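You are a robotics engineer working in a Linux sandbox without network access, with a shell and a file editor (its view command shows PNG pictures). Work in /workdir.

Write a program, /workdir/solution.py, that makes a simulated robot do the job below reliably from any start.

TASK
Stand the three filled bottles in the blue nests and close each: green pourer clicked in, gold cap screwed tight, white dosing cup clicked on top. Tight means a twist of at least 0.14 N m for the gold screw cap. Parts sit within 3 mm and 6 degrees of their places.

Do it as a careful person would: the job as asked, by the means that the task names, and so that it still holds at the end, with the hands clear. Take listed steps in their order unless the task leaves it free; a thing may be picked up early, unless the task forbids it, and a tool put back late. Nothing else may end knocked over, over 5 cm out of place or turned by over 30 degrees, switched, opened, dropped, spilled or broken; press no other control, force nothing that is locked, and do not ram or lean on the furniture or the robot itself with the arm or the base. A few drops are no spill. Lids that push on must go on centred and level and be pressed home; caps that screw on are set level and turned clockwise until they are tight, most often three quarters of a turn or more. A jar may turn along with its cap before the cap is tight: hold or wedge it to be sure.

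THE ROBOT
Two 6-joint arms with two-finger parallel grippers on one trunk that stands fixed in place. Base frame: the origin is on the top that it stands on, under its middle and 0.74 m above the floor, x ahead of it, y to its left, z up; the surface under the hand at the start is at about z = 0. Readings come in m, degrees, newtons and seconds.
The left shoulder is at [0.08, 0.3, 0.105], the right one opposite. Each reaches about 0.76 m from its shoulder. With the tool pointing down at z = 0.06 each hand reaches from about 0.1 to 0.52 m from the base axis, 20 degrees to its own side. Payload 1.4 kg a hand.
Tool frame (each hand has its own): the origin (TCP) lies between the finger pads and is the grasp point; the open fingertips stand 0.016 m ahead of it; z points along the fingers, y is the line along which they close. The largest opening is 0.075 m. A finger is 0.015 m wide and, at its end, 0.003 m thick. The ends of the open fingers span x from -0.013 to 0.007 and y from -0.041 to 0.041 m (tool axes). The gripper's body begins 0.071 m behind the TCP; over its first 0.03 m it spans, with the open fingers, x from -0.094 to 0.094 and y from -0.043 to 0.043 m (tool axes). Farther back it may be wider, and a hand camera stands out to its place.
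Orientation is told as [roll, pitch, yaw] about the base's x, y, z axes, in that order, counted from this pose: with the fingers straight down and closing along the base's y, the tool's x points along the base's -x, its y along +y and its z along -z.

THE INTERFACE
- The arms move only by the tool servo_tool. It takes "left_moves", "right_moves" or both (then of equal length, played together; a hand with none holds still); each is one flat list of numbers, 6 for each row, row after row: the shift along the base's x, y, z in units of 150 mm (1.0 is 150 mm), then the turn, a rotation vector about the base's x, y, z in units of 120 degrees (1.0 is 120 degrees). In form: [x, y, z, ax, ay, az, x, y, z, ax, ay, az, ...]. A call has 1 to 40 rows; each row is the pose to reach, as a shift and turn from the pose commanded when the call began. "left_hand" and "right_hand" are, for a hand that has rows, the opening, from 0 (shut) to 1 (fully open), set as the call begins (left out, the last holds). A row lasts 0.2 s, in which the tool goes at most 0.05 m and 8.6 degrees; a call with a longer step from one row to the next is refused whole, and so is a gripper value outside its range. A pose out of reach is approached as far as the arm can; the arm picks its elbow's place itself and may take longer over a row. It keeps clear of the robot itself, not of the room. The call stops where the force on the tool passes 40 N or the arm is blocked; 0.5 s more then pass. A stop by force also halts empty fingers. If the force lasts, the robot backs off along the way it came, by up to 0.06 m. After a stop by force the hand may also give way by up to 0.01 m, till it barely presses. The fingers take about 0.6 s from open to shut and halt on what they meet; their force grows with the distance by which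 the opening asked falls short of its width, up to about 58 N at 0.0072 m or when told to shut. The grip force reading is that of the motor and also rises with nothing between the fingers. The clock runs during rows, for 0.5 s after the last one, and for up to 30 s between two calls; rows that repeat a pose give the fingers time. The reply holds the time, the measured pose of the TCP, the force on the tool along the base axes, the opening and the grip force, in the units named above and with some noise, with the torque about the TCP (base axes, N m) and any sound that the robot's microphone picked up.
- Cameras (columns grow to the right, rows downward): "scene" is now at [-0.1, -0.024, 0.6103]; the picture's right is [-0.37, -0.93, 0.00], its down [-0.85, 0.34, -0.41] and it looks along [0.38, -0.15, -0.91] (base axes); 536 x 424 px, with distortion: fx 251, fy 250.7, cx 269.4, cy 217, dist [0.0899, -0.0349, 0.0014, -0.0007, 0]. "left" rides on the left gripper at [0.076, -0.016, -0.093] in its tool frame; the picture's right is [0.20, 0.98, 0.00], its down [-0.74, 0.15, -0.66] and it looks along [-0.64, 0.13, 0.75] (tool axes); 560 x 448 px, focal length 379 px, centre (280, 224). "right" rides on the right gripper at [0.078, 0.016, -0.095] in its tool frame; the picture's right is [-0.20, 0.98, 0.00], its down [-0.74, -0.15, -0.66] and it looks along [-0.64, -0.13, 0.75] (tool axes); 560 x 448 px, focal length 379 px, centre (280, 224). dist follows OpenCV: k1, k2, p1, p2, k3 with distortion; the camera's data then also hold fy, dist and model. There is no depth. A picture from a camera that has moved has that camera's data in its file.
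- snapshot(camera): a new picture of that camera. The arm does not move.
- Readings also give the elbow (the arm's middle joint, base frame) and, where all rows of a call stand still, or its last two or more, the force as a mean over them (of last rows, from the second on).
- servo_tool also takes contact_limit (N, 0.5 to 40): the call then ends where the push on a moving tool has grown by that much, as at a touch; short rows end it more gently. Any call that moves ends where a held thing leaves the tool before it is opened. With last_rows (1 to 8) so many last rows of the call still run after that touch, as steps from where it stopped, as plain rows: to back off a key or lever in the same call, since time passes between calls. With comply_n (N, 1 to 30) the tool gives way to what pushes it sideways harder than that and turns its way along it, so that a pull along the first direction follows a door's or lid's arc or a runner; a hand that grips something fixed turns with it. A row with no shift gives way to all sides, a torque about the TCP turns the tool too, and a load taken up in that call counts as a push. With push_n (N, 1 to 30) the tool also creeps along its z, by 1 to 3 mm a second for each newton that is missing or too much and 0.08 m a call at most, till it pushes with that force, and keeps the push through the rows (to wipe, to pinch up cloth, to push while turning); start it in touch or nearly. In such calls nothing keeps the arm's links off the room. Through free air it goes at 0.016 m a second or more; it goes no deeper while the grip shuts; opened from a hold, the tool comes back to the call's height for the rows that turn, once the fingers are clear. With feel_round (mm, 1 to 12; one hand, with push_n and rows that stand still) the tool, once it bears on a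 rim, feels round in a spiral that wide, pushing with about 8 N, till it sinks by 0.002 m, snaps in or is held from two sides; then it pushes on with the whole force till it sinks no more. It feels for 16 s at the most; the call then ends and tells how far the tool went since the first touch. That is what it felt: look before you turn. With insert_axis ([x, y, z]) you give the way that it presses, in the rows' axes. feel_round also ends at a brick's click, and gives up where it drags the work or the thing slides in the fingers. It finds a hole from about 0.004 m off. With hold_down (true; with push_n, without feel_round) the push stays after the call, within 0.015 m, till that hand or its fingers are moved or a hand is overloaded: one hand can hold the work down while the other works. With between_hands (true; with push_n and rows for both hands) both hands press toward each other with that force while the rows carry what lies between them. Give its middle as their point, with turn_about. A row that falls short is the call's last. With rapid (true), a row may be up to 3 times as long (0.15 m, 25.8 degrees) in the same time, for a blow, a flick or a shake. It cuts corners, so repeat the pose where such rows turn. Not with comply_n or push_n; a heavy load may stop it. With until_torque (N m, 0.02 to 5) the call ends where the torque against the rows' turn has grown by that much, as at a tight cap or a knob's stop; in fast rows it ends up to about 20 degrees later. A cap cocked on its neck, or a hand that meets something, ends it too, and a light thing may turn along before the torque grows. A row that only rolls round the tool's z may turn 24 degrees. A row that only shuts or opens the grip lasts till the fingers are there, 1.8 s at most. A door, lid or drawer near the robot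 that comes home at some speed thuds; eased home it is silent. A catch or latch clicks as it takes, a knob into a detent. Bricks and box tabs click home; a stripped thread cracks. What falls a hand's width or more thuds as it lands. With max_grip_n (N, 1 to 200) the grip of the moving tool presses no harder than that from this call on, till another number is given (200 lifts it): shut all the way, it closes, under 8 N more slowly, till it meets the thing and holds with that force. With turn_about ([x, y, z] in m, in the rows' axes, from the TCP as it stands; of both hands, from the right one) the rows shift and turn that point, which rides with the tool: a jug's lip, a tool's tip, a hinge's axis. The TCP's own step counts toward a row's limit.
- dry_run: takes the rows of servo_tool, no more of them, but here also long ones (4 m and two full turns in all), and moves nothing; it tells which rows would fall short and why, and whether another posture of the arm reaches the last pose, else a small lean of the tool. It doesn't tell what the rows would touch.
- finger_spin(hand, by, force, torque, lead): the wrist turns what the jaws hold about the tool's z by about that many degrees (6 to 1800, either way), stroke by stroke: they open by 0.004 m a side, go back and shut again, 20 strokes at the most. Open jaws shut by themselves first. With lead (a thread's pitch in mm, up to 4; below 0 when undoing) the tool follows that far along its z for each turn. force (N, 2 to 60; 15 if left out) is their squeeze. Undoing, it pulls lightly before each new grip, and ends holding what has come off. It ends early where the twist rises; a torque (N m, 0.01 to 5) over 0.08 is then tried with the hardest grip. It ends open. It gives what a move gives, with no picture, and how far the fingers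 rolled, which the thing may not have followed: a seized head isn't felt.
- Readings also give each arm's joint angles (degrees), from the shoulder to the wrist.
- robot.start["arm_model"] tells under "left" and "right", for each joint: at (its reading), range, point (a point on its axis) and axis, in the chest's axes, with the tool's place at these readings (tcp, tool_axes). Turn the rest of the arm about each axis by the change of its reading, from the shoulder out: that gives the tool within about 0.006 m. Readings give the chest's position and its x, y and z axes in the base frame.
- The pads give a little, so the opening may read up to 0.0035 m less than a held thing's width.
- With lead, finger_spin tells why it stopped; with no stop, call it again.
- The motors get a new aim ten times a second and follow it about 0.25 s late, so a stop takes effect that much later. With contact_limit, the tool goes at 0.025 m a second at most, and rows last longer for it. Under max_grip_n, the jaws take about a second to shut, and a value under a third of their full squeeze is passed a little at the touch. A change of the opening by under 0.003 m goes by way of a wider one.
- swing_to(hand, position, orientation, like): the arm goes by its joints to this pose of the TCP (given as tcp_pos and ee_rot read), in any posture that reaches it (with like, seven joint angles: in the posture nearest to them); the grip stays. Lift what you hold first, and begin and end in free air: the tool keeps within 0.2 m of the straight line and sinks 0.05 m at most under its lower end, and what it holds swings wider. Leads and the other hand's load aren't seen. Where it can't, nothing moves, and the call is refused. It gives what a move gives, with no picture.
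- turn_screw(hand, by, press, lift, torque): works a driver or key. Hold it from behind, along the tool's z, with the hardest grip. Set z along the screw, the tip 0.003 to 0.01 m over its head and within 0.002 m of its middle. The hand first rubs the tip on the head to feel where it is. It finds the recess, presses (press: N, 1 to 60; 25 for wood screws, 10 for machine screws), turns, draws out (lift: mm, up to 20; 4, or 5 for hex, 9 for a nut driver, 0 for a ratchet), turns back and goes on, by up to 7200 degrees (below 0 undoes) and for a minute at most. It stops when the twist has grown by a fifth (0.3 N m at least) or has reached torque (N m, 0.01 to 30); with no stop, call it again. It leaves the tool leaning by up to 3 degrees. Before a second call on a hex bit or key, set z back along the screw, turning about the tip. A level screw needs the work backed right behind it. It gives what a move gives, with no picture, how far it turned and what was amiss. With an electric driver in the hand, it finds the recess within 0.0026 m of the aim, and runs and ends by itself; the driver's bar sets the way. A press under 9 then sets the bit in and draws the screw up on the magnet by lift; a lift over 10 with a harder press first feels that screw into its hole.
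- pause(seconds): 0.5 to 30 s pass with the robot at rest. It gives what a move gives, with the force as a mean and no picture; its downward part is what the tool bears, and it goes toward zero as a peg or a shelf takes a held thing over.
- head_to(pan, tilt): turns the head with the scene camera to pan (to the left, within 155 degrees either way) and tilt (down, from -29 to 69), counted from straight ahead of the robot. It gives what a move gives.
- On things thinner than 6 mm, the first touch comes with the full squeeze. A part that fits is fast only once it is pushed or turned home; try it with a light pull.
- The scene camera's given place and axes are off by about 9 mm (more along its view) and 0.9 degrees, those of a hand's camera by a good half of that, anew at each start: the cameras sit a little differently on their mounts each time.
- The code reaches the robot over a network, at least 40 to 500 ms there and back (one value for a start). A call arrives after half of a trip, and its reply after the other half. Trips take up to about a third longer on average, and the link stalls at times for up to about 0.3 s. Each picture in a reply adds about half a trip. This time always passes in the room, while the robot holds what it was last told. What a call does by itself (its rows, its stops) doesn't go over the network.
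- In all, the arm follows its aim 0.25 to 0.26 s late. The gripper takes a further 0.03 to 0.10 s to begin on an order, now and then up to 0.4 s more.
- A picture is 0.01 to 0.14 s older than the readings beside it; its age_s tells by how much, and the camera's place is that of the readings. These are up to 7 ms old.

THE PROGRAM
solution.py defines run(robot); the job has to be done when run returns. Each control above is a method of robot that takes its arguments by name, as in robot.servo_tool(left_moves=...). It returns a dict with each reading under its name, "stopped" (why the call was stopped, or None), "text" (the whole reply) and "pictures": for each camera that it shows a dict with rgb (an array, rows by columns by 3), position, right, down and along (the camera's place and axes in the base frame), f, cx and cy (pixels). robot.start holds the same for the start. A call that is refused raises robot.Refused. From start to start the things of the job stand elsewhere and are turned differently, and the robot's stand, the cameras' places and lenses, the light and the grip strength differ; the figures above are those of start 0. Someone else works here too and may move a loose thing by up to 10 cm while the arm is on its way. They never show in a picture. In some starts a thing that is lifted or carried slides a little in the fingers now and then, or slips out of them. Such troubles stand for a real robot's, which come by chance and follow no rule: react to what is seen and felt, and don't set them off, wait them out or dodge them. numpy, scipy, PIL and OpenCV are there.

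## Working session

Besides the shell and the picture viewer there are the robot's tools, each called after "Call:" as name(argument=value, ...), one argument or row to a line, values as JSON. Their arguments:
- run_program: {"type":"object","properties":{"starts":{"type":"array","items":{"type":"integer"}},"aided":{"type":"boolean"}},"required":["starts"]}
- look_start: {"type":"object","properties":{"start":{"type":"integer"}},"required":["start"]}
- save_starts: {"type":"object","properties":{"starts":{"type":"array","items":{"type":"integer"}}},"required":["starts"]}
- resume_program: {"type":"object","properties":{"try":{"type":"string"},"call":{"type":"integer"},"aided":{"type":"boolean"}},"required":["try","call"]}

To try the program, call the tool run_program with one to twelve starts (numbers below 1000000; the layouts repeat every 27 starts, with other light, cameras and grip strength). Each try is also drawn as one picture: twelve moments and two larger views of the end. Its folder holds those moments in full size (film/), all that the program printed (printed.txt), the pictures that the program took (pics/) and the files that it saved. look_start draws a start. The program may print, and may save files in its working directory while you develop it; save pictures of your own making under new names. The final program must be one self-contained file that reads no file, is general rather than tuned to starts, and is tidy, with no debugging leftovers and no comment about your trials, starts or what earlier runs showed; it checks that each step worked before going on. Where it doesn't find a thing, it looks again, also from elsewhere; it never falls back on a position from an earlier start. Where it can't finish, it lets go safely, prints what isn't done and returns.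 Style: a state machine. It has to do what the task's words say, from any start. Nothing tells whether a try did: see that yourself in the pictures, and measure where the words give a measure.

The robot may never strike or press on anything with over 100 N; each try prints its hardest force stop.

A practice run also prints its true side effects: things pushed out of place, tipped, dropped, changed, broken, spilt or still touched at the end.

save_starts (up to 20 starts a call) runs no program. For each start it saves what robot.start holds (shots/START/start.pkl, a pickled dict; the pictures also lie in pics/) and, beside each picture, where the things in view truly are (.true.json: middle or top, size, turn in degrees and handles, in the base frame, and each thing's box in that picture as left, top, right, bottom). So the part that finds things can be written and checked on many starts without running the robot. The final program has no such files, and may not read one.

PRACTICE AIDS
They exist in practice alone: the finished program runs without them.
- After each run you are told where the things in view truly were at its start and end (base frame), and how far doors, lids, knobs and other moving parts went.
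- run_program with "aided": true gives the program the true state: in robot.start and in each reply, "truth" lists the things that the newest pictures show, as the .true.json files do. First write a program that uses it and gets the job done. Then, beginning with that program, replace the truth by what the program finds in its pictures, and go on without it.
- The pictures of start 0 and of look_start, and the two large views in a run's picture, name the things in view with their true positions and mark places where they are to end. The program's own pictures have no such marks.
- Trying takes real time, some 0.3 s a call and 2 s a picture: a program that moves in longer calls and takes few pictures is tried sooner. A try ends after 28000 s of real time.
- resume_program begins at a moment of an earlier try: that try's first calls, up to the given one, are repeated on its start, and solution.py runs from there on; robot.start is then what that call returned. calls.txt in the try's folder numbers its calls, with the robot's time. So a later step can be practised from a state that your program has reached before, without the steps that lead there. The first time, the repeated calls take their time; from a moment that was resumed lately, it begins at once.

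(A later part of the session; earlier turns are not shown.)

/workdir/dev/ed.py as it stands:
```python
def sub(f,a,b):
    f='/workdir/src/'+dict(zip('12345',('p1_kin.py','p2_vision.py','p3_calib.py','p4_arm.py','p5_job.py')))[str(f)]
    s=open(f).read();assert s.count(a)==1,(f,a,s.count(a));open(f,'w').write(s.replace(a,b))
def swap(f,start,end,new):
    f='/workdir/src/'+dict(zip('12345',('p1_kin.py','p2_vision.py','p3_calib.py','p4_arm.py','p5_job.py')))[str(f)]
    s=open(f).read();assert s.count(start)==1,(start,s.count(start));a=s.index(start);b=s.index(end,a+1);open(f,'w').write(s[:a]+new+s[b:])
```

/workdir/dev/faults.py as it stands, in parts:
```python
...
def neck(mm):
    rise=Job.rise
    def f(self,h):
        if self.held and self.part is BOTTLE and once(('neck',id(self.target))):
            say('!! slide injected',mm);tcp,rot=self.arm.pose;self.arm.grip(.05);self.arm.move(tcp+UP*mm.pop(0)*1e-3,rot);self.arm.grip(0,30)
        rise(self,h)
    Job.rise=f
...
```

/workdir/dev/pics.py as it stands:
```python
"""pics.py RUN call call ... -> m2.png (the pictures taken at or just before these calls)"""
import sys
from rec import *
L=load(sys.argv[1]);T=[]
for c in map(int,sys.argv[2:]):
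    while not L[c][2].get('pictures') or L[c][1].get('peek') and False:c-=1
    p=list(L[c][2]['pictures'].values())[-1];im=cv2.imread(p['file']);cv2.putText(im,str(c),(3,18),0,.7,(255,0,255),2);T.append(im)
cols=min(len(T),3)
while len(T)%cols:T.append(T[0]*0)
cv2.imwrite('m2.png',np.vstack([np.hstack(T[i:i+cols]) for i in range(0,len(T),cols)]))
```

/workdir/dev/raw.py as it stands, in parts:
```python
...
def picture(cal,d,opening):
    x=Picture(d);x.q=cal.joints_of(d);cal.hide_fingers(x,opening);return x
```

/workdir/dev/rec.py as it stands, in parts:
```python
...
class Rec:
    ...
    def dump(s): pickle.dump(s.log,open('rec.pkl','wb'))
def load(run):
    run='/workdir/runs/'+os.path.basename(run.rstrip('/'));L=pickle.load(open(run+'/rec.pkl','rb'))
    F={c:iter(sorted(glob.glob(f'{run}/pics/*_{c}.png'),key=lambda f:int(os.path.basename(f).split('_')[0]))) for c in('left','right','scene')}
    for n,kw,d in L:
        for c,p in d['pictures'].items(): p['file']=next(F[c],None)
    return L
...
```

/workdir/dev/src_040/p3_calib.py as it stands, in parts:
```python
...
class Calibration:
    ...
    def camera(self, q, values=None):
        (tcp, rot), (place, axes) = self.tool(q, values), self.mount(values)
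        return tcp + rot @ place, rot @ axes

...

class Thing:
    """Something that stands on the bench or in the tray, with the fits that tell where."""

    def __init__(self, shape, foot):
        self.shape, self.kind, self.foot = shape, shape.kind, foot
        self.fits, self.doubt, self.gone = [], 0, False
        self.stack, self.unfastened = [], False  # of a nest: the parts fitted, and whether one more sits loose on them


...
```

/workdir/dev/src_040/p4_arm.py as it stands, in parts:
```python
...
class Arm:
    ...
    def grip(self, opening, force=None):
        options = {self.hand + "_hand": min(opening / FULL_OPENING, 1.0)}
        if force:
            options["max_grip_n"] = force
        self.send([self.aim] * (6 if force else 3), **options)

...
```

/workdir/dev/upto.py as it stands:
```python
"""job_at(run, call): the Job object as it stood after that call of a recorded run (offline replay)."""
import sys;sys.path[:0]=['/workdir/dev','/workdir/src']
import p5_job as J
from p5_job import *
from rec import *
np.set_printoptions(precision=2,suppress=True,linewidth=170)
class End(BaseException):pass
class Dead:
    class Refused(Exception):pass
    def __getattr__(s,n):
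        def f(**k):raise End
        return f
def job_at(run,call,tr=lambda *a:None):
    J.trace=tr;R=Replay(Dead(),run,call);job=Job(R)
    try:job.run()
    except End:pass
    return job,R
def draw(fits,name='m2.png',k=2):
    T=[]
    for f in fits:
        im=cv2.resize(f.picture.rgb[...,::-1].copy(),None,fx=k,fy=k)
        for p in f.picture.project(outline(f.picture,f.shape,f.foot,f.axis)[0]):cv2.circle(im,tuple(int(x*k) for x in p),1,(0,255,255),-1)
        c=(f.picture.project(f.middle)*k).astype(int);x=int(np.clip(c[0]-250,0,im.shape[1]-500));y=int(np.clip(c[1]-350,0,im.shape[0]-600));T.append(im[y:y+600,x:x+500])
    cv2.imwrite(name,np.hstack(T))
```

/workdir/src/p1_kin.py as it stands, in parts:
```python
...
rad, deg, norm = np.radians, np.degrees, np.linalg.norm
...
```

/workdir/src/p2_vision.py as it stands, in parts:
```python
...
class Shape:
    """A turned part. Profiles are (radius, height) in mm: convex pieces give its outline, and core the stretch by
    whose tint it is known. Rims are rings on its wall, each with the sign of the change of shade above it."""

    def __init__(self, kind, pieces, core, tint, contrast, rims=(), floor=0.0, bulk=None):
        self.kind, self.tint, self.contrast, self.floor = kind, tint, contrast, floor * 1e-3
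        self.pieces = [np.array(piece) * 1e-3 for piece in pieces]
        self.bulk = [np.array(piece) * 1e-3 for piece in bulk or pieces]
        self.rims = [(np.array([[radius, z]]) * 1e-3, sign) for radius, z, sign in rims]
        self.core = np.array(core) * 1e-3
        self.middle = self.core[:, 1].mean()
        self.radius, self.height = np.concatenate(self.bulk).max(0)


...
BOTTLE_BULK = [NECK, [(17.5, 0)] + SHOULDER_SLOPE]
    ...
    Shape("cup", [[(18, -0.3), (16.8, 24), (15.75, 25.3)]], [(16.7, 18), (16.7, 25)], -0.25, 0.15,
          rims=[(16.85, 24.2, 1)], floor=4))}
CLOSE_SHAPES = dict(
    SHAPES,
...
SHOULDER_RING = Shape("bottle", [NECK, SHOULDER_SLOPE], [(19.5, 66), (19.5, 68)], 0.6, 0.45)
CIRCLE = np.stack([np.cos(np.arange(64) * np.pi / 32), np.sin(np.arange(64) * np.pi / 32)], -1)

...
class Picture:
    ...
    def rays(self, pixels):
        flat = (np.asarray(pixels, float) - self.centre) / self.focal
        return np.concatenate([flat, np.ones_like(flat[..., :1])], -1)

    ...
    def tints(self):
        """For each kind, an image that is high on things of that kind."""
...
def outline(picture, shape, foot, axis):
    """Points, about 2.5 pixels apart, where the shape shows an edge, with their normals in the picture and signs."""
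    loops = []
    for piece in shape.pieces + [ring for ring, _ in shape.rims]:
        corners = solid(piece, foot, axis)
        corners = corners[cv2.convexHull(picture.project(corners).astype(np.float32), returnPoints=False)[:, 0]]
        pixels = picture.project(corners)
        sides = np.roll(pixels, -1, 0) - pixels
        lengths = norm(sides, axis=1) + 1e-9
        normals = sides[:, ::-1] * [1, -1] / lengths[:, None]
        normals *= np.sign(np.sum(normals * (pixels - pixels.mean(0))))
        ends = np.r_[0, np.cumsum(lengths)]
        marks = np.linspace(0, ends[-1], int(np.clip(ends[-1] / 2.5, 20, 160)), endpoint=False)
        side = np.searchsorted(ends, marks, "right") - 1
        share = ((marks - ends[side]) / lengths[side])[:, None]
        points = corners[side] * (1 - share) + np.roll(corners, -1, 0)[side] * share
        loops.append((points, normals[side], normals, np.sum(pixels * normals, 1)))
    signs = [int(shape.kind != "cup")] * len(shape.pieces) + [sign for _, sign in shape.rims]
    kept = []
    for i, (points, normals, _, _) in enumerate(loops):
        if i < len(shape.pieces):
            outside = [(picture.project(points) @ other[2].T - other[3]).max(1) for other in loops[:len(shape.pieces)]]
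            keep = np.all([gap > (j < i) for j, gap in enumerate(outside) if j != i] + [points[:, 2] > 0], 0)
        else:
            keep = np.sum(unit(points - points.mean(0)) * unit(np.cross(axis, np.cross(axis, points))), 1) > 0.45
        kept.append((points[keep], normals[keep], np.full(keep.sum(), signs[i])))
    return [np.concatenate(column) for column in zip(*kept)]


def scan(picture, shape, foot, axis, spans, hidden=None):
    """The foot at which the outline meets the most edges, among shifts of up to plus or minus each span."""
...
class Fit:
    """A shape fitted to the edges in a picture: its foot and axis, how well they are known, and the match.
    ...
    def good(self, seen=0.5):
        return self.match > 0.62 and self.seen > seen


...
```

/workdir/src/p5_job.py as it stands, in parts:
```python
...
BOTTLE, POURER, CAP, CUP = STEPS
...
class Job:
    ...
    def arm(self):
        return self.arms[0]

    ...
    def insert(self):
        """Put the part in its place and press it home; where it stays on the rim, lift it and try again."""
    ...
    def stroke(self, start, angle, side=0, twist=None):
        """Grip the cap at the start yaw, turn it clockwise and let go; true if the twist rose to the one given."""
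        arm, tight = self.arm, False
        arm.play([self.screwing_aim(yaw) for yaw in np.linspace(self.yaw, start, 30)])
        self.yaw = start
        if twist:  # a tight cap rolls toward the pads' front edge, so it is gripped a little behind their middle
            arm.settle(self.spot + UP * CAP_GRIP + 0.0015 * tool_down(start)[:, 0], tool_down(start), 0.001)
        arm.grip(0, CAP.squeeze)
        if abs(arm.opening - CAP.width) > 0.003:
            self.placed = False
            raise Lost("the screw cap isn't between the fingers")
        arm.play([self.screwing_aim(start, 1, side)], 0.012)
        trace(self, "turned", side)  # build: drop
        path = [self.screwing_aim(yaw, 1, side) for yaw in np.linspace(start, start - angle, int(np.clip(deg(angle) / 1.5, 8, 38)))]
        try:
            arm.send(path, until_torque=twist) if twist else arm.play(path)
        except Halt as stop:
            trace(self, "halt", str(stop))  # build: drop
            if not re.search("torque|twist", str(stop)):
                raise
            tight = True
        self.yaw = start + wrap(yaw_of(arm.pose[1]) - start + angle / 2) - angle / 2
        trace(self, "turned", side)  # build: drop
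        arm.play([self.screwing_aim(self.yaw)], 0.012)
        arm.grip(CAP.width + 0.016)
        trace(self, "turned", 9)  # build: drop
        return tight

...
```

```bash
cd /workdir; python dev/summ.py 041; grep -B14 -A12 "left the tool" runs/041_start137/trace.txt | cut -c1-220; grep -B7 -A6 "tighten: a pose" runs/041_start143/trace.txt | cut -c1-200 | head -48
```

```text
041_start129  B B B P P P CsssTsTsTs CsssTsTsTs CsssTsTsTs D Dww^w D turn [541, 540, 541] net clicks 6
041_start131  B[search] B B P P P Cs4TsTsTs Cs4TsTsTs Cs4TsTsTs D D Dw turn [541, 540, 541] net clicks 6
041_start132 [search] B B B(-20) P P P Cww^ws4TsTsTs Cs4TsTsTs Cs4TsTsTs Dww^ww^w Dw Dww turn [540, 541, 540] net clicks 6
041_start136  B B B P P P(-10)ww^ CwsssTsTsTs CwsssTsTsTs CsssTsTsTs Dww^ Dw D turn [540, 540, 540] net clicks 6
041_start137 [search] B B[rec][rec][search] B[search] P P Cs4TsTsTs Cs4TsTsTs D D turn [540, 540] net clicks 4
     !! carry: stopped in row 10 (right hand): the held thing left the tool; the commanded pose is now the measured one
     !! recover: the bottle has left the hand
     !! Not done: nest 1 lacks its bottle, pourer, screw cap, dosing cup
041_start140  B B B P[poke] P P CsssTsTsTs CsssTsTsTs Cs4TsTsTs D[search] D Dww^ turn [540, 539, 540] net clicks 6
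041_start143  B B B P P P Csss[rec]sTsTsTs Csss[rec]sTsTs[rec]TsTsTs Cww^sssTsTsTs Dw D D turn [540, 539, 540] net clicks 6
     !! tighten: a pose is out of reach
     !! tighten: a pose is out of reach
     !! tighten: a pose is out of reach
041_start146 [search] B B B(-30) P Pw P CsssTsTsTs CsssTsTsTs CsssTsTsTs D Dww^ D turn [540, 540, 539] net clicks 6
041_start150 [search] B B B[rec] B(-30) P P P Cs7TssTssTsTss Cwws6[rec]ssTsTsTs CsssTsTsTs D Dww D turn [540, 540, 539] net clicks 6
     !! pick: a pose is out of reach
     !! tighten: a pose is out of reach
041_start151  Bw B B P P P Cws4TsTs[rec]TsTsTs Cws4TsTsTs Cws4TsTsTs D D Dw turn [540, 540, 540] net clicks 6
     !! tighten: a pose is out of reach
041_start157 [search] B B B(-20) P P P Cws4TsTsTs Cs4TsTsTs Cs4TsTsTs D Dww^w Dw turn [540, 540, 540] net clicks 6
041_start160 [search] B B B P P P[poke] CsssTssTss[rec]TsTsTs Cwsss[rec]TsTsTs CsssTsTsTs D Dw Dww turn [540, 540, 540] net clicks 6
     !! tighten: a pose is out of reach
     !! tighten: a pose is out of reach
  85   146   lower 9.5 foot 12.1 off[-1.3 -0.1] F[ 0.5  0.8 -1.3] snaps 0
  86   147   lower 7.0 foot 9.3 off[-1.4 -0.3] F[-0.2  0.4 -0.8] snaps 0
  87   148   pressed 2.0 foot 10.2 off[-0.1 -1.3] F[-0.3 -0.1 -1.1] snaps 0
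  88   149   pressed 2.0 foot 10.2 off[ 0.1 -1.5] F[ 0.2  1.4 -1. ] snaps 0
  89   150   pressed 0.0 foot 10.6 off[ 0.4 -1.3] F[ 0.   0.4 -0.9] snaps 0
  90   152 == inspect bottle tcp[ 199.1 -303.    59.8] bottle2 pourer3 cap3 cup3
  92   154   target nest m0.97 s0.72 rel nest [-1.   0.   0.9]
  92   154   mounted m1.00 [0.1 0.3 8.4] own [ 1.2 -0.2  6.5] T[amber [0.195, -0.3, 0.055] yaw-150 tilt0 z0.008]
  92   154 == choose bottle tcp[ 196.9 -303.2  130. ] bottle2 pourer3 cap3 cup3
  92   154 == approach bottle tcp[ 196.9 -303.2  130. ] bottle2 pourer3 cap3 cup3
  98   164 == pick bottle tcp[212.5  59.2 122.8] bottle2 pourer3 cap3 cup3
 100   167   grasp m0.96 s1.00 moved [ 1.4 -0.7  0.6] in tool [ 0.7 -2.5 51.3] op 0.0603 yaw -0 pitch 0 r 0.390
 104   174   gripped m0.99 s0.63 moved [ 1.8 -0.6 -0.1] in tool [ 0.1 -1.9 49.6] op 0.034 yaw 0 pitch 0 r 0.390
 105   178 == carry bottle tcp[214.2  60.  134.9] bottle1 pourer3 cap3 cup3
!! carry: stopped in row 10 (right hand): the held thing left the tool; the commanded pose is now the measured one
 109   182 == recover bottle tcp[201.2 -57.1 151.1] bottle1 pourer3 cap3 cup3
!! recover: the bottle has left the hand
 111   185 == recover bottle tcp[202.  -56.8 150.9] bottle1 pourer3 cap3 cup3
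 113   188 == revisit bottle tcp[202.2 -56.6 150.8] bottle1 pourer3 cap3 cup3
 117   193 == inspect bottle tcp[ 201.4 -200.8  143.8] bottle1 pourer3 cap3 cup3
 119   194   target nest m0.96 s0.71 rel nest [-0.1 -0.4  0.7]
 119   194   mounted m0.00 [ 0.1 -1.1  6.4] own [-1.7 -1.3 10.2] T[amber [0.195, -0.3, 0.055] yaw-150 tilt0 z0.008]
 121   196   target nest m0.97 s0.70 rel nest [ 0.  -0.7  0.5]
 121   196   mounted m0.00 [ 0.3 -2.3  9.7] own [-2.  -2.5 13.8] T[amber [0.195, -0.3, 0.055] yaw-150 tilt0 z0.008]
 123   198   target nest m0.96 s0.71 rel nest [-0.6 -0.7  0.6]
 123   198   mounted m0.00 [ 0.4 -3.1  8. ] own [-0.6 -3.2 10. ] T[amber [0.195, -0.3, 0.055] yaw-150 tilt0 z0.008]
 123   198 == choose bottle tcp[ 200.9 -203.2  144.8] bottle1 pourer3 cap3 cup3
 326   486 == tighten screw cap tcp[ 155.7 -253.1  111.8] bottle0 pourer0 cap2 cup3
 332   486   range [  19.4 -120.6]
 334   486   range [-85.6 -85.6]
 336   486   range [-85.6 -85.6]
 342   500   turned side 1 yaw 45 Tz 0.04 F[  2.1 -12.9 -18.8] off [  -0.6   10.6 -112.5] op 0.0267 T rel 215 bottle 179 tilt 6 z 0.09
 344   510   turned side 1 yaw -29 Tz 0.03 F[  2.1 -13.6 -18.9] off [  -1.8   13.1 -112.1] op 0.0266 T rel 289 bottle 180 tilt 6 z 0.089
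 347   515   turned side 9 yaw -29 Tz -0.02 F[-0.6 -0.3 -0.9] off [  -0.9    1.  -112.9] op 0.0427 T rel 291 bottle -179 tilt 0 z 0.09
!! tighten: a pose is out of reach
 351   524 == recover screw cap tcp[ 150.5 -248.6  113.5] bottle0 pourer0 cap2 cup3
 354   529 == revisit screw cap tcp[ 151.3 -250.1  148.3] bottle0 pourer0 cap2 cup3
 357   533 == inspect screw cap tcp[ 153.2 -255.   160.9] bottle0 pourer0 cap2 cup3
 359   534   target nest m0.94 s0.46 rel nest [-0.3  0.8 -0. ]
 359   534   target bottle m1.00 s0.52 rel nest [-0.1  0.8  8. ]
 359   534   mounted m0.71 [-0.   0.1 89. ] own [ 0.3  0.1 88.4] T[gold [0.155, -0.25, 0.102] yaw-110 tilt0 z0.09]
--
 493   728 == tighten screw cap tcp[ 154.3 -352.7  112.9] bottle0 pourer0 cap1 cup3
 499   728   range [  20.4 -114.6]
 501   728   range [-79.6 -79.6]
 503   728   range [-79.6 -79.6]
 509   742   turned side 1 yaw -9 Tz 0.05 F[  2.5 -15.1 -19.1] off [  -0.3    9.7 -112.6] op 0.0269 T rel 156 bottle 81 tilt 5 z 0.09
 511   751   turned side 1 yaw -83 Tz 0.03 F[  1.2 -15.3 -19.3] off [  -1.3   11.6 -112.5] op 0.0269 T rel 236 bottle 86 tilt 5 z 0.09
 514   757   turned side 9 yaw -83 Tz 0.02 F[0.  0.8 0.1] off [   0.4    0.3 -113.3] op 0.0429 T rel 237 bottle 88 tilt 0 z 0.09
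!! tighten: a pose is out of reach
 518   766 == recover screw cap tcp[ 155.5 -345.5  114.4] bottle0 pourer0 cap1 cup3
 521   771 == revisit screw cap tcp[ 155.5 -347.   147.7] bottle0 pourer0 cap1 cup3
 524   775 == inspect screw cap tcp[ 153.6 -351.3  160.2] bottle0 pourer0 cap1 cup3
 526   776   target nest m0.94 s0.46 rel nest [0.6 0.8 0.5]
 526   776   target bottle m1.00 s0.52 rel nest [0.9 0.7 8.5]
 526   776   mounted m0.83 [ 0.1  0.1 88.9] own [ 0.3 -0.1 88.5] T[gold [0.155, -0.35, 0.102] yaw-149 tilt0 z0.09]
--
 566   840   halt ('stopped in row 30 (right hand): the torque grew by the amount asked; the commanded pose is now the measured one',)
 567   840   turned side 1 yaw -61 Tz -0.01 F[ 1.5 -0.5  0.1] off [   1.3    6.1 -115.4] op 0.0271 T rel 3 bottle 90 tilt 4 z 0.09
 570   842   turned side 9 yaw -61 Tz 0.01 F[ 0.5 -0.1 -1.3] off [  -1.4    2.4 -112.4] op 0.0429 T rel 2 bottle 89 tilt 0 z 0.089
 577   853   turned side 1 yaw -61 Tz 0.09 F[  2.  -14.9 -18.5] off [  -2.6   11.  -112.1] op 0.0272 T rel 2 bottle 89 tilt 5 z 0.089
 578   857   halt ('stopped in row 8 (right hand): the torque grew by the amount asked; the commanded pose is now the measured one',)
 579   857   turned side 1 yaw -67 Tz 0.01 F[ 0.5 -0.6 -0.1] off [  -0.7    6.  -116.6] op 0.0272 T rel 7 bottle 88 tilt 4 z 0.092
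 582   860   turned side 9 yaw -67 Tz 0.00 F[ 0.5  0.9 -0.5] off [  -2.7    3.4 -110.6] op 0.0429 T rel 8 bottle 88 tilt 0 z 0.089
!! tighten: a pose is out of reach
 587   870 == recover screw cap tcp[ 155.9 -345.7  112.9] bottle0 pourer0 cap1 cup3
 590   875 == revisit screw cap tcp[ 162.  -349.5  146. ] bottle0 pourer0 cap1 cup3
 593   879 == inspect screw cap tcp[ 156.1 -351.2  158.5] bottle0 pourer0 cap1 cup3
 595   880   target nest m0.95 s0.42 rel nest [0.7 0.6 0.7]
 595   880   target bottle m0.98 s0.53 rel nest [1.  1.3 8.7]
 595   880   mounted m0.80 [ 0.1  0.1 87.8] own [ 0.3 -0.2 87.3] T[gold [0.155, -0.35, 0.101] yaw81 tilt0 z0.089]
```

```bash
cd /workdir/dev; cat > /tmp/q.py <<'E'
import sys,re;sys.path.insert(0,'/workdir/dev')
from rec import *
import numpy as np
for r,cs in(('041_start143',(348,349,350,351,517,518,586,587)),('041_start151',()),('041_start160',()),('041_start150',())):
    L=load('../runs/'+r)
    for i,(n,kw,d) in enumerate(L):
        if n=='servo_tool' and ('out of reach' in d['text'] or i in cs):
            m=np.array(kw.get('right_moves') or kw.get('left_moves')).reshape(-1,6)
            print(r,i,len(m),np.round(m[-1,:3]*150,1),np.round(m[-1,3:]*120,1),[l[:330] for l in d['text'].split('\n') if 'reach' in l])
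E
python /tmp/q.py
```

```text
041_start143 348 15 [-0.7 -0.6 -1.1] [ 1.1 -1.3 74.4] []
041_start143 349 2 [-2.8 -2.   0. ] [-0.  0. -0.] []
041_start143 350 6 [0. 0. 0.] [0. 0. 0.] []
041_start143 351 9 [-26.9  52.5 -13.8] [ 8.9  5.9 -2.6] ["right hand out of reach, approached as far as the arm can: row 5 (row 5: the arm would meet the robot's body; short by 0.013 m and 2.0 degrees)"]
041_start143 517 6 [0. 0. 0.] [0. 0. 0.] []
041_start143 518 9 [ 25.7  52.6 -13.8] [10.1 -3.6 -2.6] ["right hand out of reach, approached as far as the arm can: row 5 (row 5: the arm would meet the robot's body; short by 0.011 m and 2.0 degrees)"]
041_start143 586 6 [0. 0. 0.] [0. 0. 0.] []
041_start143 587 9 [ 26.   51.6 -14.2] [10.1 -3.7 -2.6] ["right hand out of reach, approached as far as the arm can: row 5 (row 5: the arm would meet the robot's body; short by 0.01 m and 2.0 degrees)"]
041_start151 392 9 [-24.   54.7 -13.9] [ 9.4  5.7 -2.3] ["left hand out of reach, approached as far as the arm can: row 6 (row 6: the arm would meet the robot's body; short by 0.009 m and 2.0 degrees)"]
041_start160 423 9 [-26.9  53.6 -16.1] [ 9.8  5.8 -3. ] ["right hand out of reach, approached as far as the arm can: row 4 (row 4: the arm would meet the robot's body; short by 0.01 m and 2.0 degrees)"]
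041_start160 584 9 [ 23.8  54.5 -15.1] [10.7 -3.7 -3.1] ["right hand out of reach, approached as far as the arm can: row 4 (row 4: the arm would meet the robot's body; short by 0.014 m and 3.0 degrees)"]
041_start150 190 9 [  1.7   3.8 -74.2] [ 0.2 -0.   0. ] ["right hand out of reach, approached as far as the arm can: row 4 (row 4: the arm would meet the robot's body; short by 0.006 m and 0.0 degrees)"]
041_start150 439 2 [-4.1  0.9  0.5] [0.2 0.8 0.4] ["right hand out of reach, approached as far as the arm can: row 2 (row 2: the arm would meet the robot's body; short by 0.003 m and 1.0 degrees)"]
041_start150 440 2 [-3.8  1.1  0.5] [0.2 0.8 0.1] ["right hand out of reach, approached as far as the arm can: row 1 (row 1: the arm would meet the robot's body; short by 0.004 m and 1.0 degrees)"]
041_start150 441 3 [-7.6  2.2  1.2] [0.3 1.5 0.2] ["right hand out of reach, approached as far as the arm can: row 1 (row 1: the arm would meet the robot's body; short by 0.004 m and 1.0 degrees)"]
041_start150 451 2 [-2.9  1.9 -0.1] [-0. -0.  0.] ["right hand out of reach, approached as far as the arm can: row 1 (row 1: the arm would meet the robot's body; short by 0.004 m and 0.0 degrees)"]
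041_start150 504 2 [-4.8 -0.3  0.5] [-0.1  1.6 -0.1] ["right hand out of reach, approached as far as the arm can: row 1 (row 1: the arm would meet the robot's body; short by 0.003 m and 1.0 degrees)"]
041_start150 505 2 [-4.1  0.5  0.4] [0.1 1.7 0.3] ["right hand out of reach, approached as far as the arm can: row 1 (row 1: the arm would meet the robot's body; short by 0.003 m and 1.0 degrees)"]
041_start150 531 2 [-2.5 -0.8  0.3] [-0.2  0.5  0.2] ["right hand out of reach, approached as far as the arm can: row 1 (row 1: the arm would meet the robot's body; short by 0.003 m and 1.0 degrees)"]
041_start150 532 2 [-5.3 -1.5  0.8] [-0.4  1.1  0.5] ["right hand out of reach, approached as far as the arm can: row 1 (row 1: the arm would meet the robot's body; short by 0.005 m and 1.0 degrees)"]
041_start150 659 2 [-2.7 -1.3  0.1] [-0.3  0.6 -0.2] ["right hand out of reach, approached as far as the arm can: row 1 (row 1: the arm would meet the robot's body; short by 0.003 m and 1.0 degrees)"]
041_start150 660 2 [-5.4 -2.5  0.3] [-0.7  1.1 -0.3] ["right hand out of reach, approached as far as the arm can: row 1 (row 1: the arm would meet the robot's body; short by 0.006 m and 1.0 degrees)"]
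041_start150 662 10 [-21.7  59.5 -12. ] [10.   5.7 -2.5] ["right hand out of reach, approached as far as the arm can: row 2 (row 2: the arm would meet the robot's body; short by 0.008 m and 1.0 degrees)"]
041_start150 742 2 [-0.4 -2.3  0.3] [-0.5  0.3  0. ] ["right hand out of reach, approached as far as the arm can: row 2 (row 2: the arm would meet the robot's body; short by 0.003 m and 0.0 degrees)"]
```

```bash
cd /workdir/dev; cat > /tmp/e1.py <<'E'
import sys;sys.path.insert(0,'/workdir/dev')
from ed import *
sub(5,'''        self.yaw = start
        if twist:''','''        self.yaw, trim = start, arm.trim
        if twist:''')
sub(5,'''        arm.grip(0, CAP.squeeze)
        if abs(arm.opening - CAP.width) > 0.003:''','''        arm.grip(0, CAP.squeeze)
        arm.trim = trim
        if abs(arm.opening - CAP.width) > 0.003:''')
E
python /tmp/e1.py; cd ../runs; ls -d 0[2-4][0-9]_* | wc -l; for d in 02[2-9]_* 03* 04*; do grep -H "left the tool" $d/printed.txt 2>/dev/null| grep -v tighten | cut -c1-110; done; cat ../dev/slides.py; python ../dev/slides.py 036 038 040 041 2>&1 | tail -50
```

```text
113
030_start41/printed.txt:pick: stopped in row 11 (right hand): the held thing left the tool; the commanded pose
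038_start120/printed.txt:pick: stopped in row 10 (right hand): the held thing left the tool; the commanded pos
038_start124/printed.txt:pick: stopped in row 11 (left hand): the held thing left the tool; the commanded pose
040_start136/printed.txt:pick: stopped in row 11 (left hand): the held thing left the tool; the commanded pose
041_start137/printed.txt:carry: stopped in row 10 (right hand): the held thing left the tool; the commanded po
import glob,re,sys,numpy as np
N={};runs=0
for d in sorted(sum((glob.glob(f'/workdir/runs/{a}*') for a in sys.argv[1:]),[])):
    try:L=open(d+'/trace.txt').read().split('\n')
    except OSError:continue
    runs+=1;g=None
    for l in L:
        m=re.search(r'== pick (\w+)',l)
        if m:k=m[1];g=None
        m=re.search(r'gripped .* in tool \[(.*?)\]',l)
        if m:g=np.array(m[1].split(),float);N[k]=N.get(k,0)+1;call=l.split()[0]
        m=re.search(r'align .* held \[(.*?)\]',l)
        if m and g is not None:
            h=np.array(m[1].split(),float)
            if np.abs(h-g).max()>2.9:print(d.split('/')[-1],k,call,l.split()[0],(h-g).round(1))
            g=h
print(runs,N)
040_start146 screw 1881 1977 [-2.7  0.3  3. ]
040_start146 screw 1881 1982 [-4.1 -1.3  4. ]
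040_start146 screw 1881 2051 [ 4.4  0.5 -4.3]
040_start146 screw 2243 2249 [-1.2 -0.8 12.4]
040_start146 screw 2243 2254 [-1.  -0.5  4.9]
040_start146 screw 2243 2258 [ 1.8  0.3 22.4]
040_start146 screw 2243 2261 [ 0.9  0.6 23.7]
040_start146 screw 2447 2453 [ 4.3  0.7 -3.3]
040_start146 screw 2447 2479 [-5.8 -0.9  5.8]
040_start146 screw 2447 2496 [-0.9 -0.9 11.2]
040_start146 screw 2447 2499 [-0.7 -0.1 23.2]
040_start146 screw 2447 2504 [-1.4 -0.7 25.6]
040_start146 screw 2681 2687 [ 3.4 -0.4 -3.1]
040_start146 screw 2681 2723 [-1.3  1.  22.3]
040_start146 screw 2681 2728 [ 0.6  1.5 25.3]
040_start151 bottle 140 148 [-4.4 -0.5 -0.3]
040_start151 screw 570 621 [ 3.9 -0.3 -3.5]
040_start151 screw 570 626 [-3.6 -0.4  3.6]
040_start151 screw 570 631 [ 4.1  0.3 -4. ]
040_start151 screw 570 642 [-4.3  0.5  4.1]
040_start151 screw 570 669 [ 0.1  2.1 21. ]
040_start151 screw 570 674 [ 3.7  1.3 19.9]
040_start151 screw 872 885 [ 3.7 -0.2 -3.7]
040_start151 screw 872 901 [-3.6 -1.5 24.5]
040_start151 screw 872 906 [ 3.   0.6 20.3]
040_start151 screw 1111 1117 [-3.5  2.   3.8]
040_start151 screw 1111 1152 [ 3.  -0.3 -2.9]
040_start151 screw 1111 1157 [-3.2  0.   3. ]
040_start151 screw 1111 1194 [ 3.7 -0.1 -3.5]
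040_start151 screw 1111 1199 [-4.1  0.5  3.8]
040_start151 screw 1111 1249 [ 4.1  0.  -3.8]
040_start151 screw 1444 1505 [ 3.5 -0.2 -3.3]
040_start151 screw 1444 1510 [ 4.  -1.  -4.1]
040_start151 screw 1444 1547 [-2.6 -0.7 23.9]
040_start151 screw 1444 1552 [ 3.3  1.2 19.1]
040_start151 screw 1752 1758 [-3.   1.9  3.3]
040_start151 screw 1752 1826 [ 3.5  0.9 20.3]
040_start151 screw 1752 1831 [ 2.6 -0.1 21.4]
040_start151 screw 2046 2052 [-2.4 -0.1  3.6]
040_start151 screw 2046 2114 [ 3.3 -0.5 -3. ]
040_start151 screw 2046 2118 [ 3.3 -0.5 21.2]
040_start151 screw 2046 2122 [ 1.9  1.3 25.1]
040_start151 screw 2339 2350 [ 5.  -0.5 -4.6]
040_start151 screw 2339 2423 [-2.8 -1.1 23.8]
041_start129 bottle 143 150 [-3.2 -0.5  0.1]
041_start131 bottle 55 63 [0.1 0.4 3.3]
041_start131 bottle 107 115 [-1.5  1.1  4.7]
041_start136 dosing 701 707 [ 0.8 -0.2  4.4]
041_start151 bottle 134 142 [-3.8 -0.7 -0.2]
48 {'bottle': 147, 'pourer': 142, 'screw': 166, 'dosing': 133}
```

```bash
cd /workdir/dev; cat faults.py; grep -n "heard" ../runs/041_start137/trace.txt; sed -n 95,135p ../runs/041_start137/calls.txt | cut -c1-150; python pics.py ../runs/041_start137 106 127 129 131 133 135
```

```text
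"""Fault injection for the rarely used paths; the kind of fault goes by the layout."""
import os,harness,p5_job as J
from p5_job import *
N=[0]
def once(key,n=1,seen={}):
    seen[key]=seen.get(key,0)+1;return seen[key]<=n
def say(*a):print(*a,file=harness.LOG,flush=True)
def neck(mm):
    rise=Job.rise
    def f(self,h):
        if self.held and self.part is BOTTLE and once(('neck',id(self.target))):
            say('!! slide injected',mm);tcp,rot=self.arm.pose;self.arm.grip(.05);self.arm.move(tcp+UP*mm.pop(0)*1e-3,rot);self.arm.grip(0,30)
        rise(self,h)
    Job.rise=f
def never_in():
    lower=Job.lower
    def f(self,spot):
        if once(('in',self.part.kind),2):return False
        return lower(self,spot)
    Job.lower=f;J.PECKS=PECKS[:2]
    f.__defaults__=None
def pop():
    lower=Job.lower
    def f(self,spot):
        if self.part is CAP and once('pop'):say('!! pop injected');self.arm.clicks=-1
        return lower(self,spot)
    Job.lower=f
def on_rim():
    lower=Job.lower;press=Job.press
    def f(self,spot):
        if self.part is not BOTTLE and once(('rim',self.part.kind)):
            say('!! let go early');self.arm.move(*self.held.pose(spot+UP*(self.part.entry-.001),self.yaw),step=.004);N[0]=1;return True
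        return lower(self,spot)
    def g(self,pose,forces):
        if N[0]:N[0]=0;return
        press(self,pose,forces)
    Job.lower=f;Job.press=g
def halts():
    send=Arm.send;rng=np.random.default_rng(1)
    def f(self,path,**o):
        N[0]+=1
        if N[0]>35 and not o and len(path)>4 and rng.random()<.05:
            send(self,path[:len(path)//2]);self.aim,self.trim=self.q,np.zeros(6);raise Halt('injected stop')
        send(self,path,**o)
    Arm.send=f
def give_up():
    carry=Job.insert
    def f(self):
        if self.part is POURER:raise Halt('injected')
        return carry(self)
    f.__name__='insert';Job.insert=f;J.MOST_MISHAPS=2
run0=harness.run
def run(robot):
    import re
    n=int(re.findall(r'start(\d+)',os.getcwd()+' start-1'.replace('-1','0'))[0]);say('cwd',os.getcwd())
    key=round(float(robot.start['right_tcp_pos'][0])*1e4)
    kind=PLAN.get(n) or PLAN.get('any')
    exec(kind);run0(robot)
PLAN={}
95 160.3 s servo_tool
96 162.7 s servo_tool
97 163.9 s servo_tool
98 164.2 s snapshot
99 167.2 s servo_tool
100 167.4 s snapshot
101 169.9 s servo_tool
102 171.1 s servo_tool
103 174.1 s servo_tool
104 174.4 s snapshot
105 177.6 s servo_tool
106 177.8 s snapshot
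107 179.3 s servo_tool
108 179.6 s dry_run
109 182.2 s servo_tool
110 183.4 s servo_tool
111 185.4 s servo_tool
112 186.6 s servo_tool
113 187.7 s servo_tool
114 188.0 s dry_run
115 189.8 s servo_tool
116 192.0 s servo_tool
117 193.3 s servo_tool
118 194.5 s servo_tool
119 194.8 s snapshot
120 196.2 s servo_tool
121 196.5 s snapshot
122 197.9 s servo_tool
123 198.2 s snapshot
124 198.7 s dry_run
125 200.2 s servo_tool
126 203.0 s servo_tool
127 203.3 s snapshot
128 204.0 s dry_run
129 205.4 s servo_tool
130 206.9 s servo_tool
131 207.2 s snapshot
132 208.0 s dry_run
133 209.3 s servo_tool
134 211.1 s servo_tool
135 211.4 s snapshot
```

View /workdir/dev/m2.png

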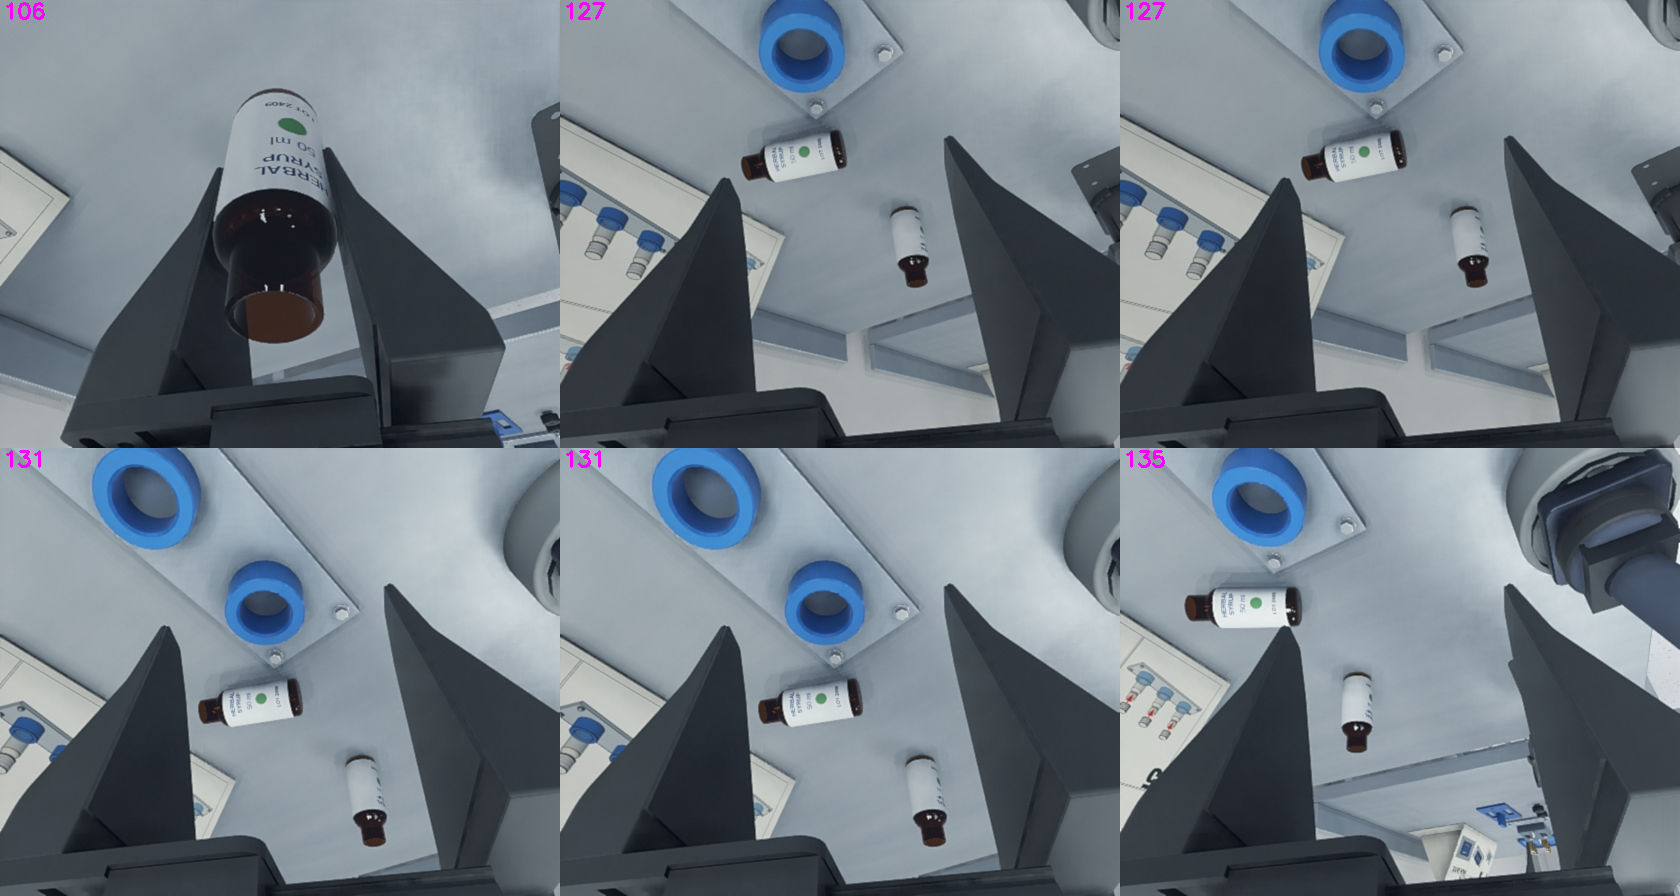

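View /workdir/runs/041_start137/film.png

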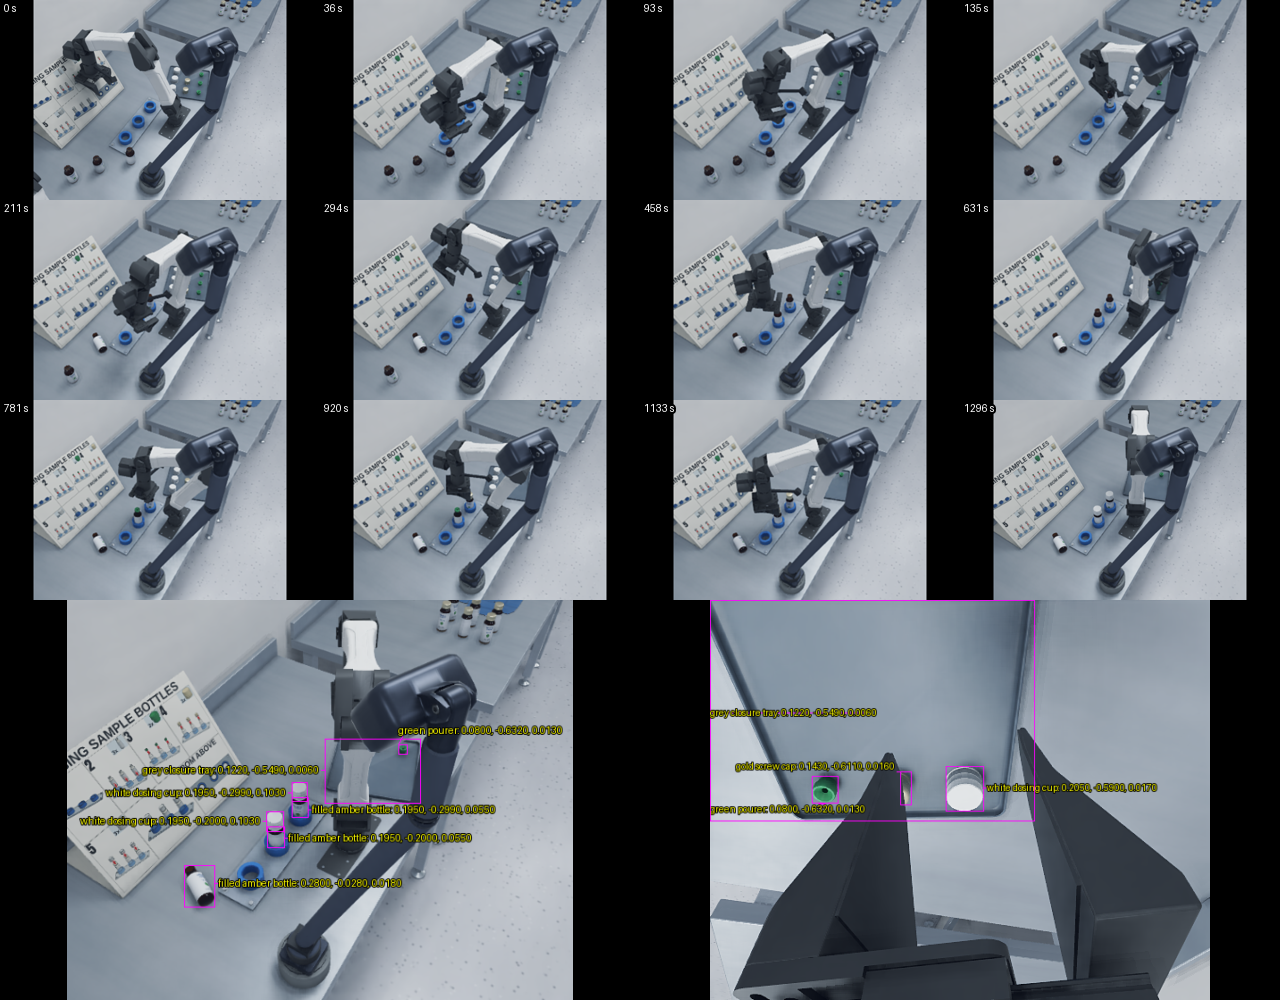

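```bash
cd /workdir/dev; cat rec.py; cat > /tmp/e1.py <<'E'
import sys;sys.path.insert(0,'/workdir/dev')
from ed import *
swap(2,'''    """A turned part. Profiles''','''        self.pieces = [''','''    """A turned part. Profiles are (radius, height) in mm: convex pieces give its outline, and core the stretch by
    whose tint it is known. Rims are rings on its wall, each with the sign of the change of shade above it; sign is
    that of the change from outside the outline to inside, 0 if it may be either."""

    def __init__(self, kind, pieces, core, tint, contrast, rims=(), floor=0.0, bulk=None, sign=1):
        self.kind, self.tint, self.contrast, self.floor, self.sign = kind, tint, contrast, floor * 1e-3, sign
''')
sub(2,'rims=[(16.85, 24.2, 1)], floor=4))}','rims=[(16.85, 24.2, 1)], floor=4, sign=0))}')
sub(2,'(16.85, 24.2, 1)], floor=4))\n','(16.85, 24.2, 1)], floor=4, sign=0))\n')
sub(2,'signs = [int(shape.kind != "cup")] *','signs = [shape.sign] *')
sub(2,'''CIRCLE = np.stack''','''FALLEN_BOTTLE = Shape("bottle", BOTTLE_BULK, [(8, 82), (8, 90)], 0.85, 0.45, [(17.75, 6, -1), (17.75, 66.6, 1)], sign=0)
CIRCLE = np.stack''')
sub(3,'''

class Thing:''','''
    def detect_fallen(self, picture):
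        """The foot and axis of each bottle that lies on the bench, found by trying all headings from its dark neck."""
        shape, (place, axes) = FALLEN_BOTTLE, self.camera(picture.q)
        dark = (picture.tints["bottle"] > shape.tint) & (picture.hidden == 0)
        _, _, boxes, centres = cv2.connectedComponentsWithStats(cv2.morphologyEx(np.uint8(dark), cv2.MORPH_OPEN, np.ones((5, 5))))
        found = []
        for area, ray in zip(boxes[1:, 4], picture.rays(centres[1:])):
            depth = (shape.radius - place[2]) / (axes[2] @ ray)
            if 0 < depth < 0.33 and 1.5e-4 < area * (depth / picture.focal) ** 2 < 1.5e-3:
                fits = [Fit(picture, shape, scan(picture, shape, ray * depth - 0.08 * axis, axis, 0.008 * axes[:2]), axis,
                            reaches=(6, 4, 2.5, 2), lean=rad(3)) for axis in CIRCLE[::2] @ axes[:2]]
                fit = max(fits, key=lambda fit: fit.match * fit.good(0.6))
                foot, axis = place + axes @ fit.foot, axes @ fit.axis
                found.append((foot, axis, fit))
        return found


class Thing:''')
E
python /tmp/e1.py; cat > lie1.py <<'E'
from upto import *
import time,pickle
job,R=job_at('../runs/041_start137',124)
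cal=job.calibration;L=load('../runs/041_start137');pickle.dump(cal,open('cal137.pkl','wb'))
E
export OMP_NUM_THREADS=1; python lie1.py
```

```text
"""Practice-only recorder: wraps the robot, logs calls and replies (pictures stay in pics/)."""
import pickle,copy,json,glob,os,cv2,numpy as np
def strip(d):
    d=dict(d);d['pictures']={c:{k:v for k,v in p.items() if k!='rgb'} for c,p in d.get('pictures',{}).items()};return d
class Rec:
    def __init__(s,robot): s._r=robot;s.start=robot.start;s.Refused=robot.Refused;s.log=[('start',{},strip(robot.start))]
    def __getattr__(s,n):
        def f(**kw):
            try: d=getattr(s._r,n)(**kw)
            except s.Refused as e: s.log.append((n,kw,dict(refused=str(e),pictures={})));raise
            s.log.append((n,kw,strip(d)));return d
        return f
    def dump(s): pickle.dump(s.log,open('rec.pkl','wb'))
def load(run):
    run='/workdir/runs/'+os.path.basename(run.rstrip('/'));L=pickle.load(open(run+'/rec.pkl','rb'))
    F={c:iter(sorted(glob.glob(f'{run}/pics/*_{c}.png'),key=lambda f:int(os.path.basename(f).split('_')[0]))) for c in('left','right','scene')}
    for n,kw,d in L:
        for c,p in d['pictures'].items(): p['file']=next(F[c],None)
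    return L
def rgb(p): return cv2.imread(p['file'])[...,::-1].copy()
def things(d):
    t=d.get('truth') or [];return t['things'] if isinstance(t,dict) else t
class Replay(Rec):
    """Answers the first calls from a recorded run, then goes on with the live robot."""
    def __init__(s,robot,run,upto):
        s._r=robot;s.Refused=robot.Refused;s.old=load(run)[:upto+1];s.log=[s.old[0]];s.start=s.full(s.old[0][2]);s.worst=0
    def full(s,d):
        d=dict(d);d['pictures']={c:dict(p,rgb=rgb(p)) for c,p in d['pictures'].items()};return d
    def __getattr__(s,n):
        live=Rec.__getattr__(s,n)
        def f(**kw):
            if len(s.log)>=len(s.old):return live(**kw)
            m,k,d=s.old[len(s.log)];assert m==n,(len(s.log),m,n)
            for key in kw:
                if key.endswith('moves') and (len(kw[key])!=len(k[key]) or np.abs(np.array(kw[key])-k[key]).max()>.01):print('replay differs at',len(s.log))
            s.log.append((m,k,d))
            if 'refused' in d:raise s.Refused(d['refused'])
            return s.full(d)
        return f
carry: stopped in row 10 (right hand): the held thing left the tool; the commanded pose is now the measured one
recover: the bottle has left the hand
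```

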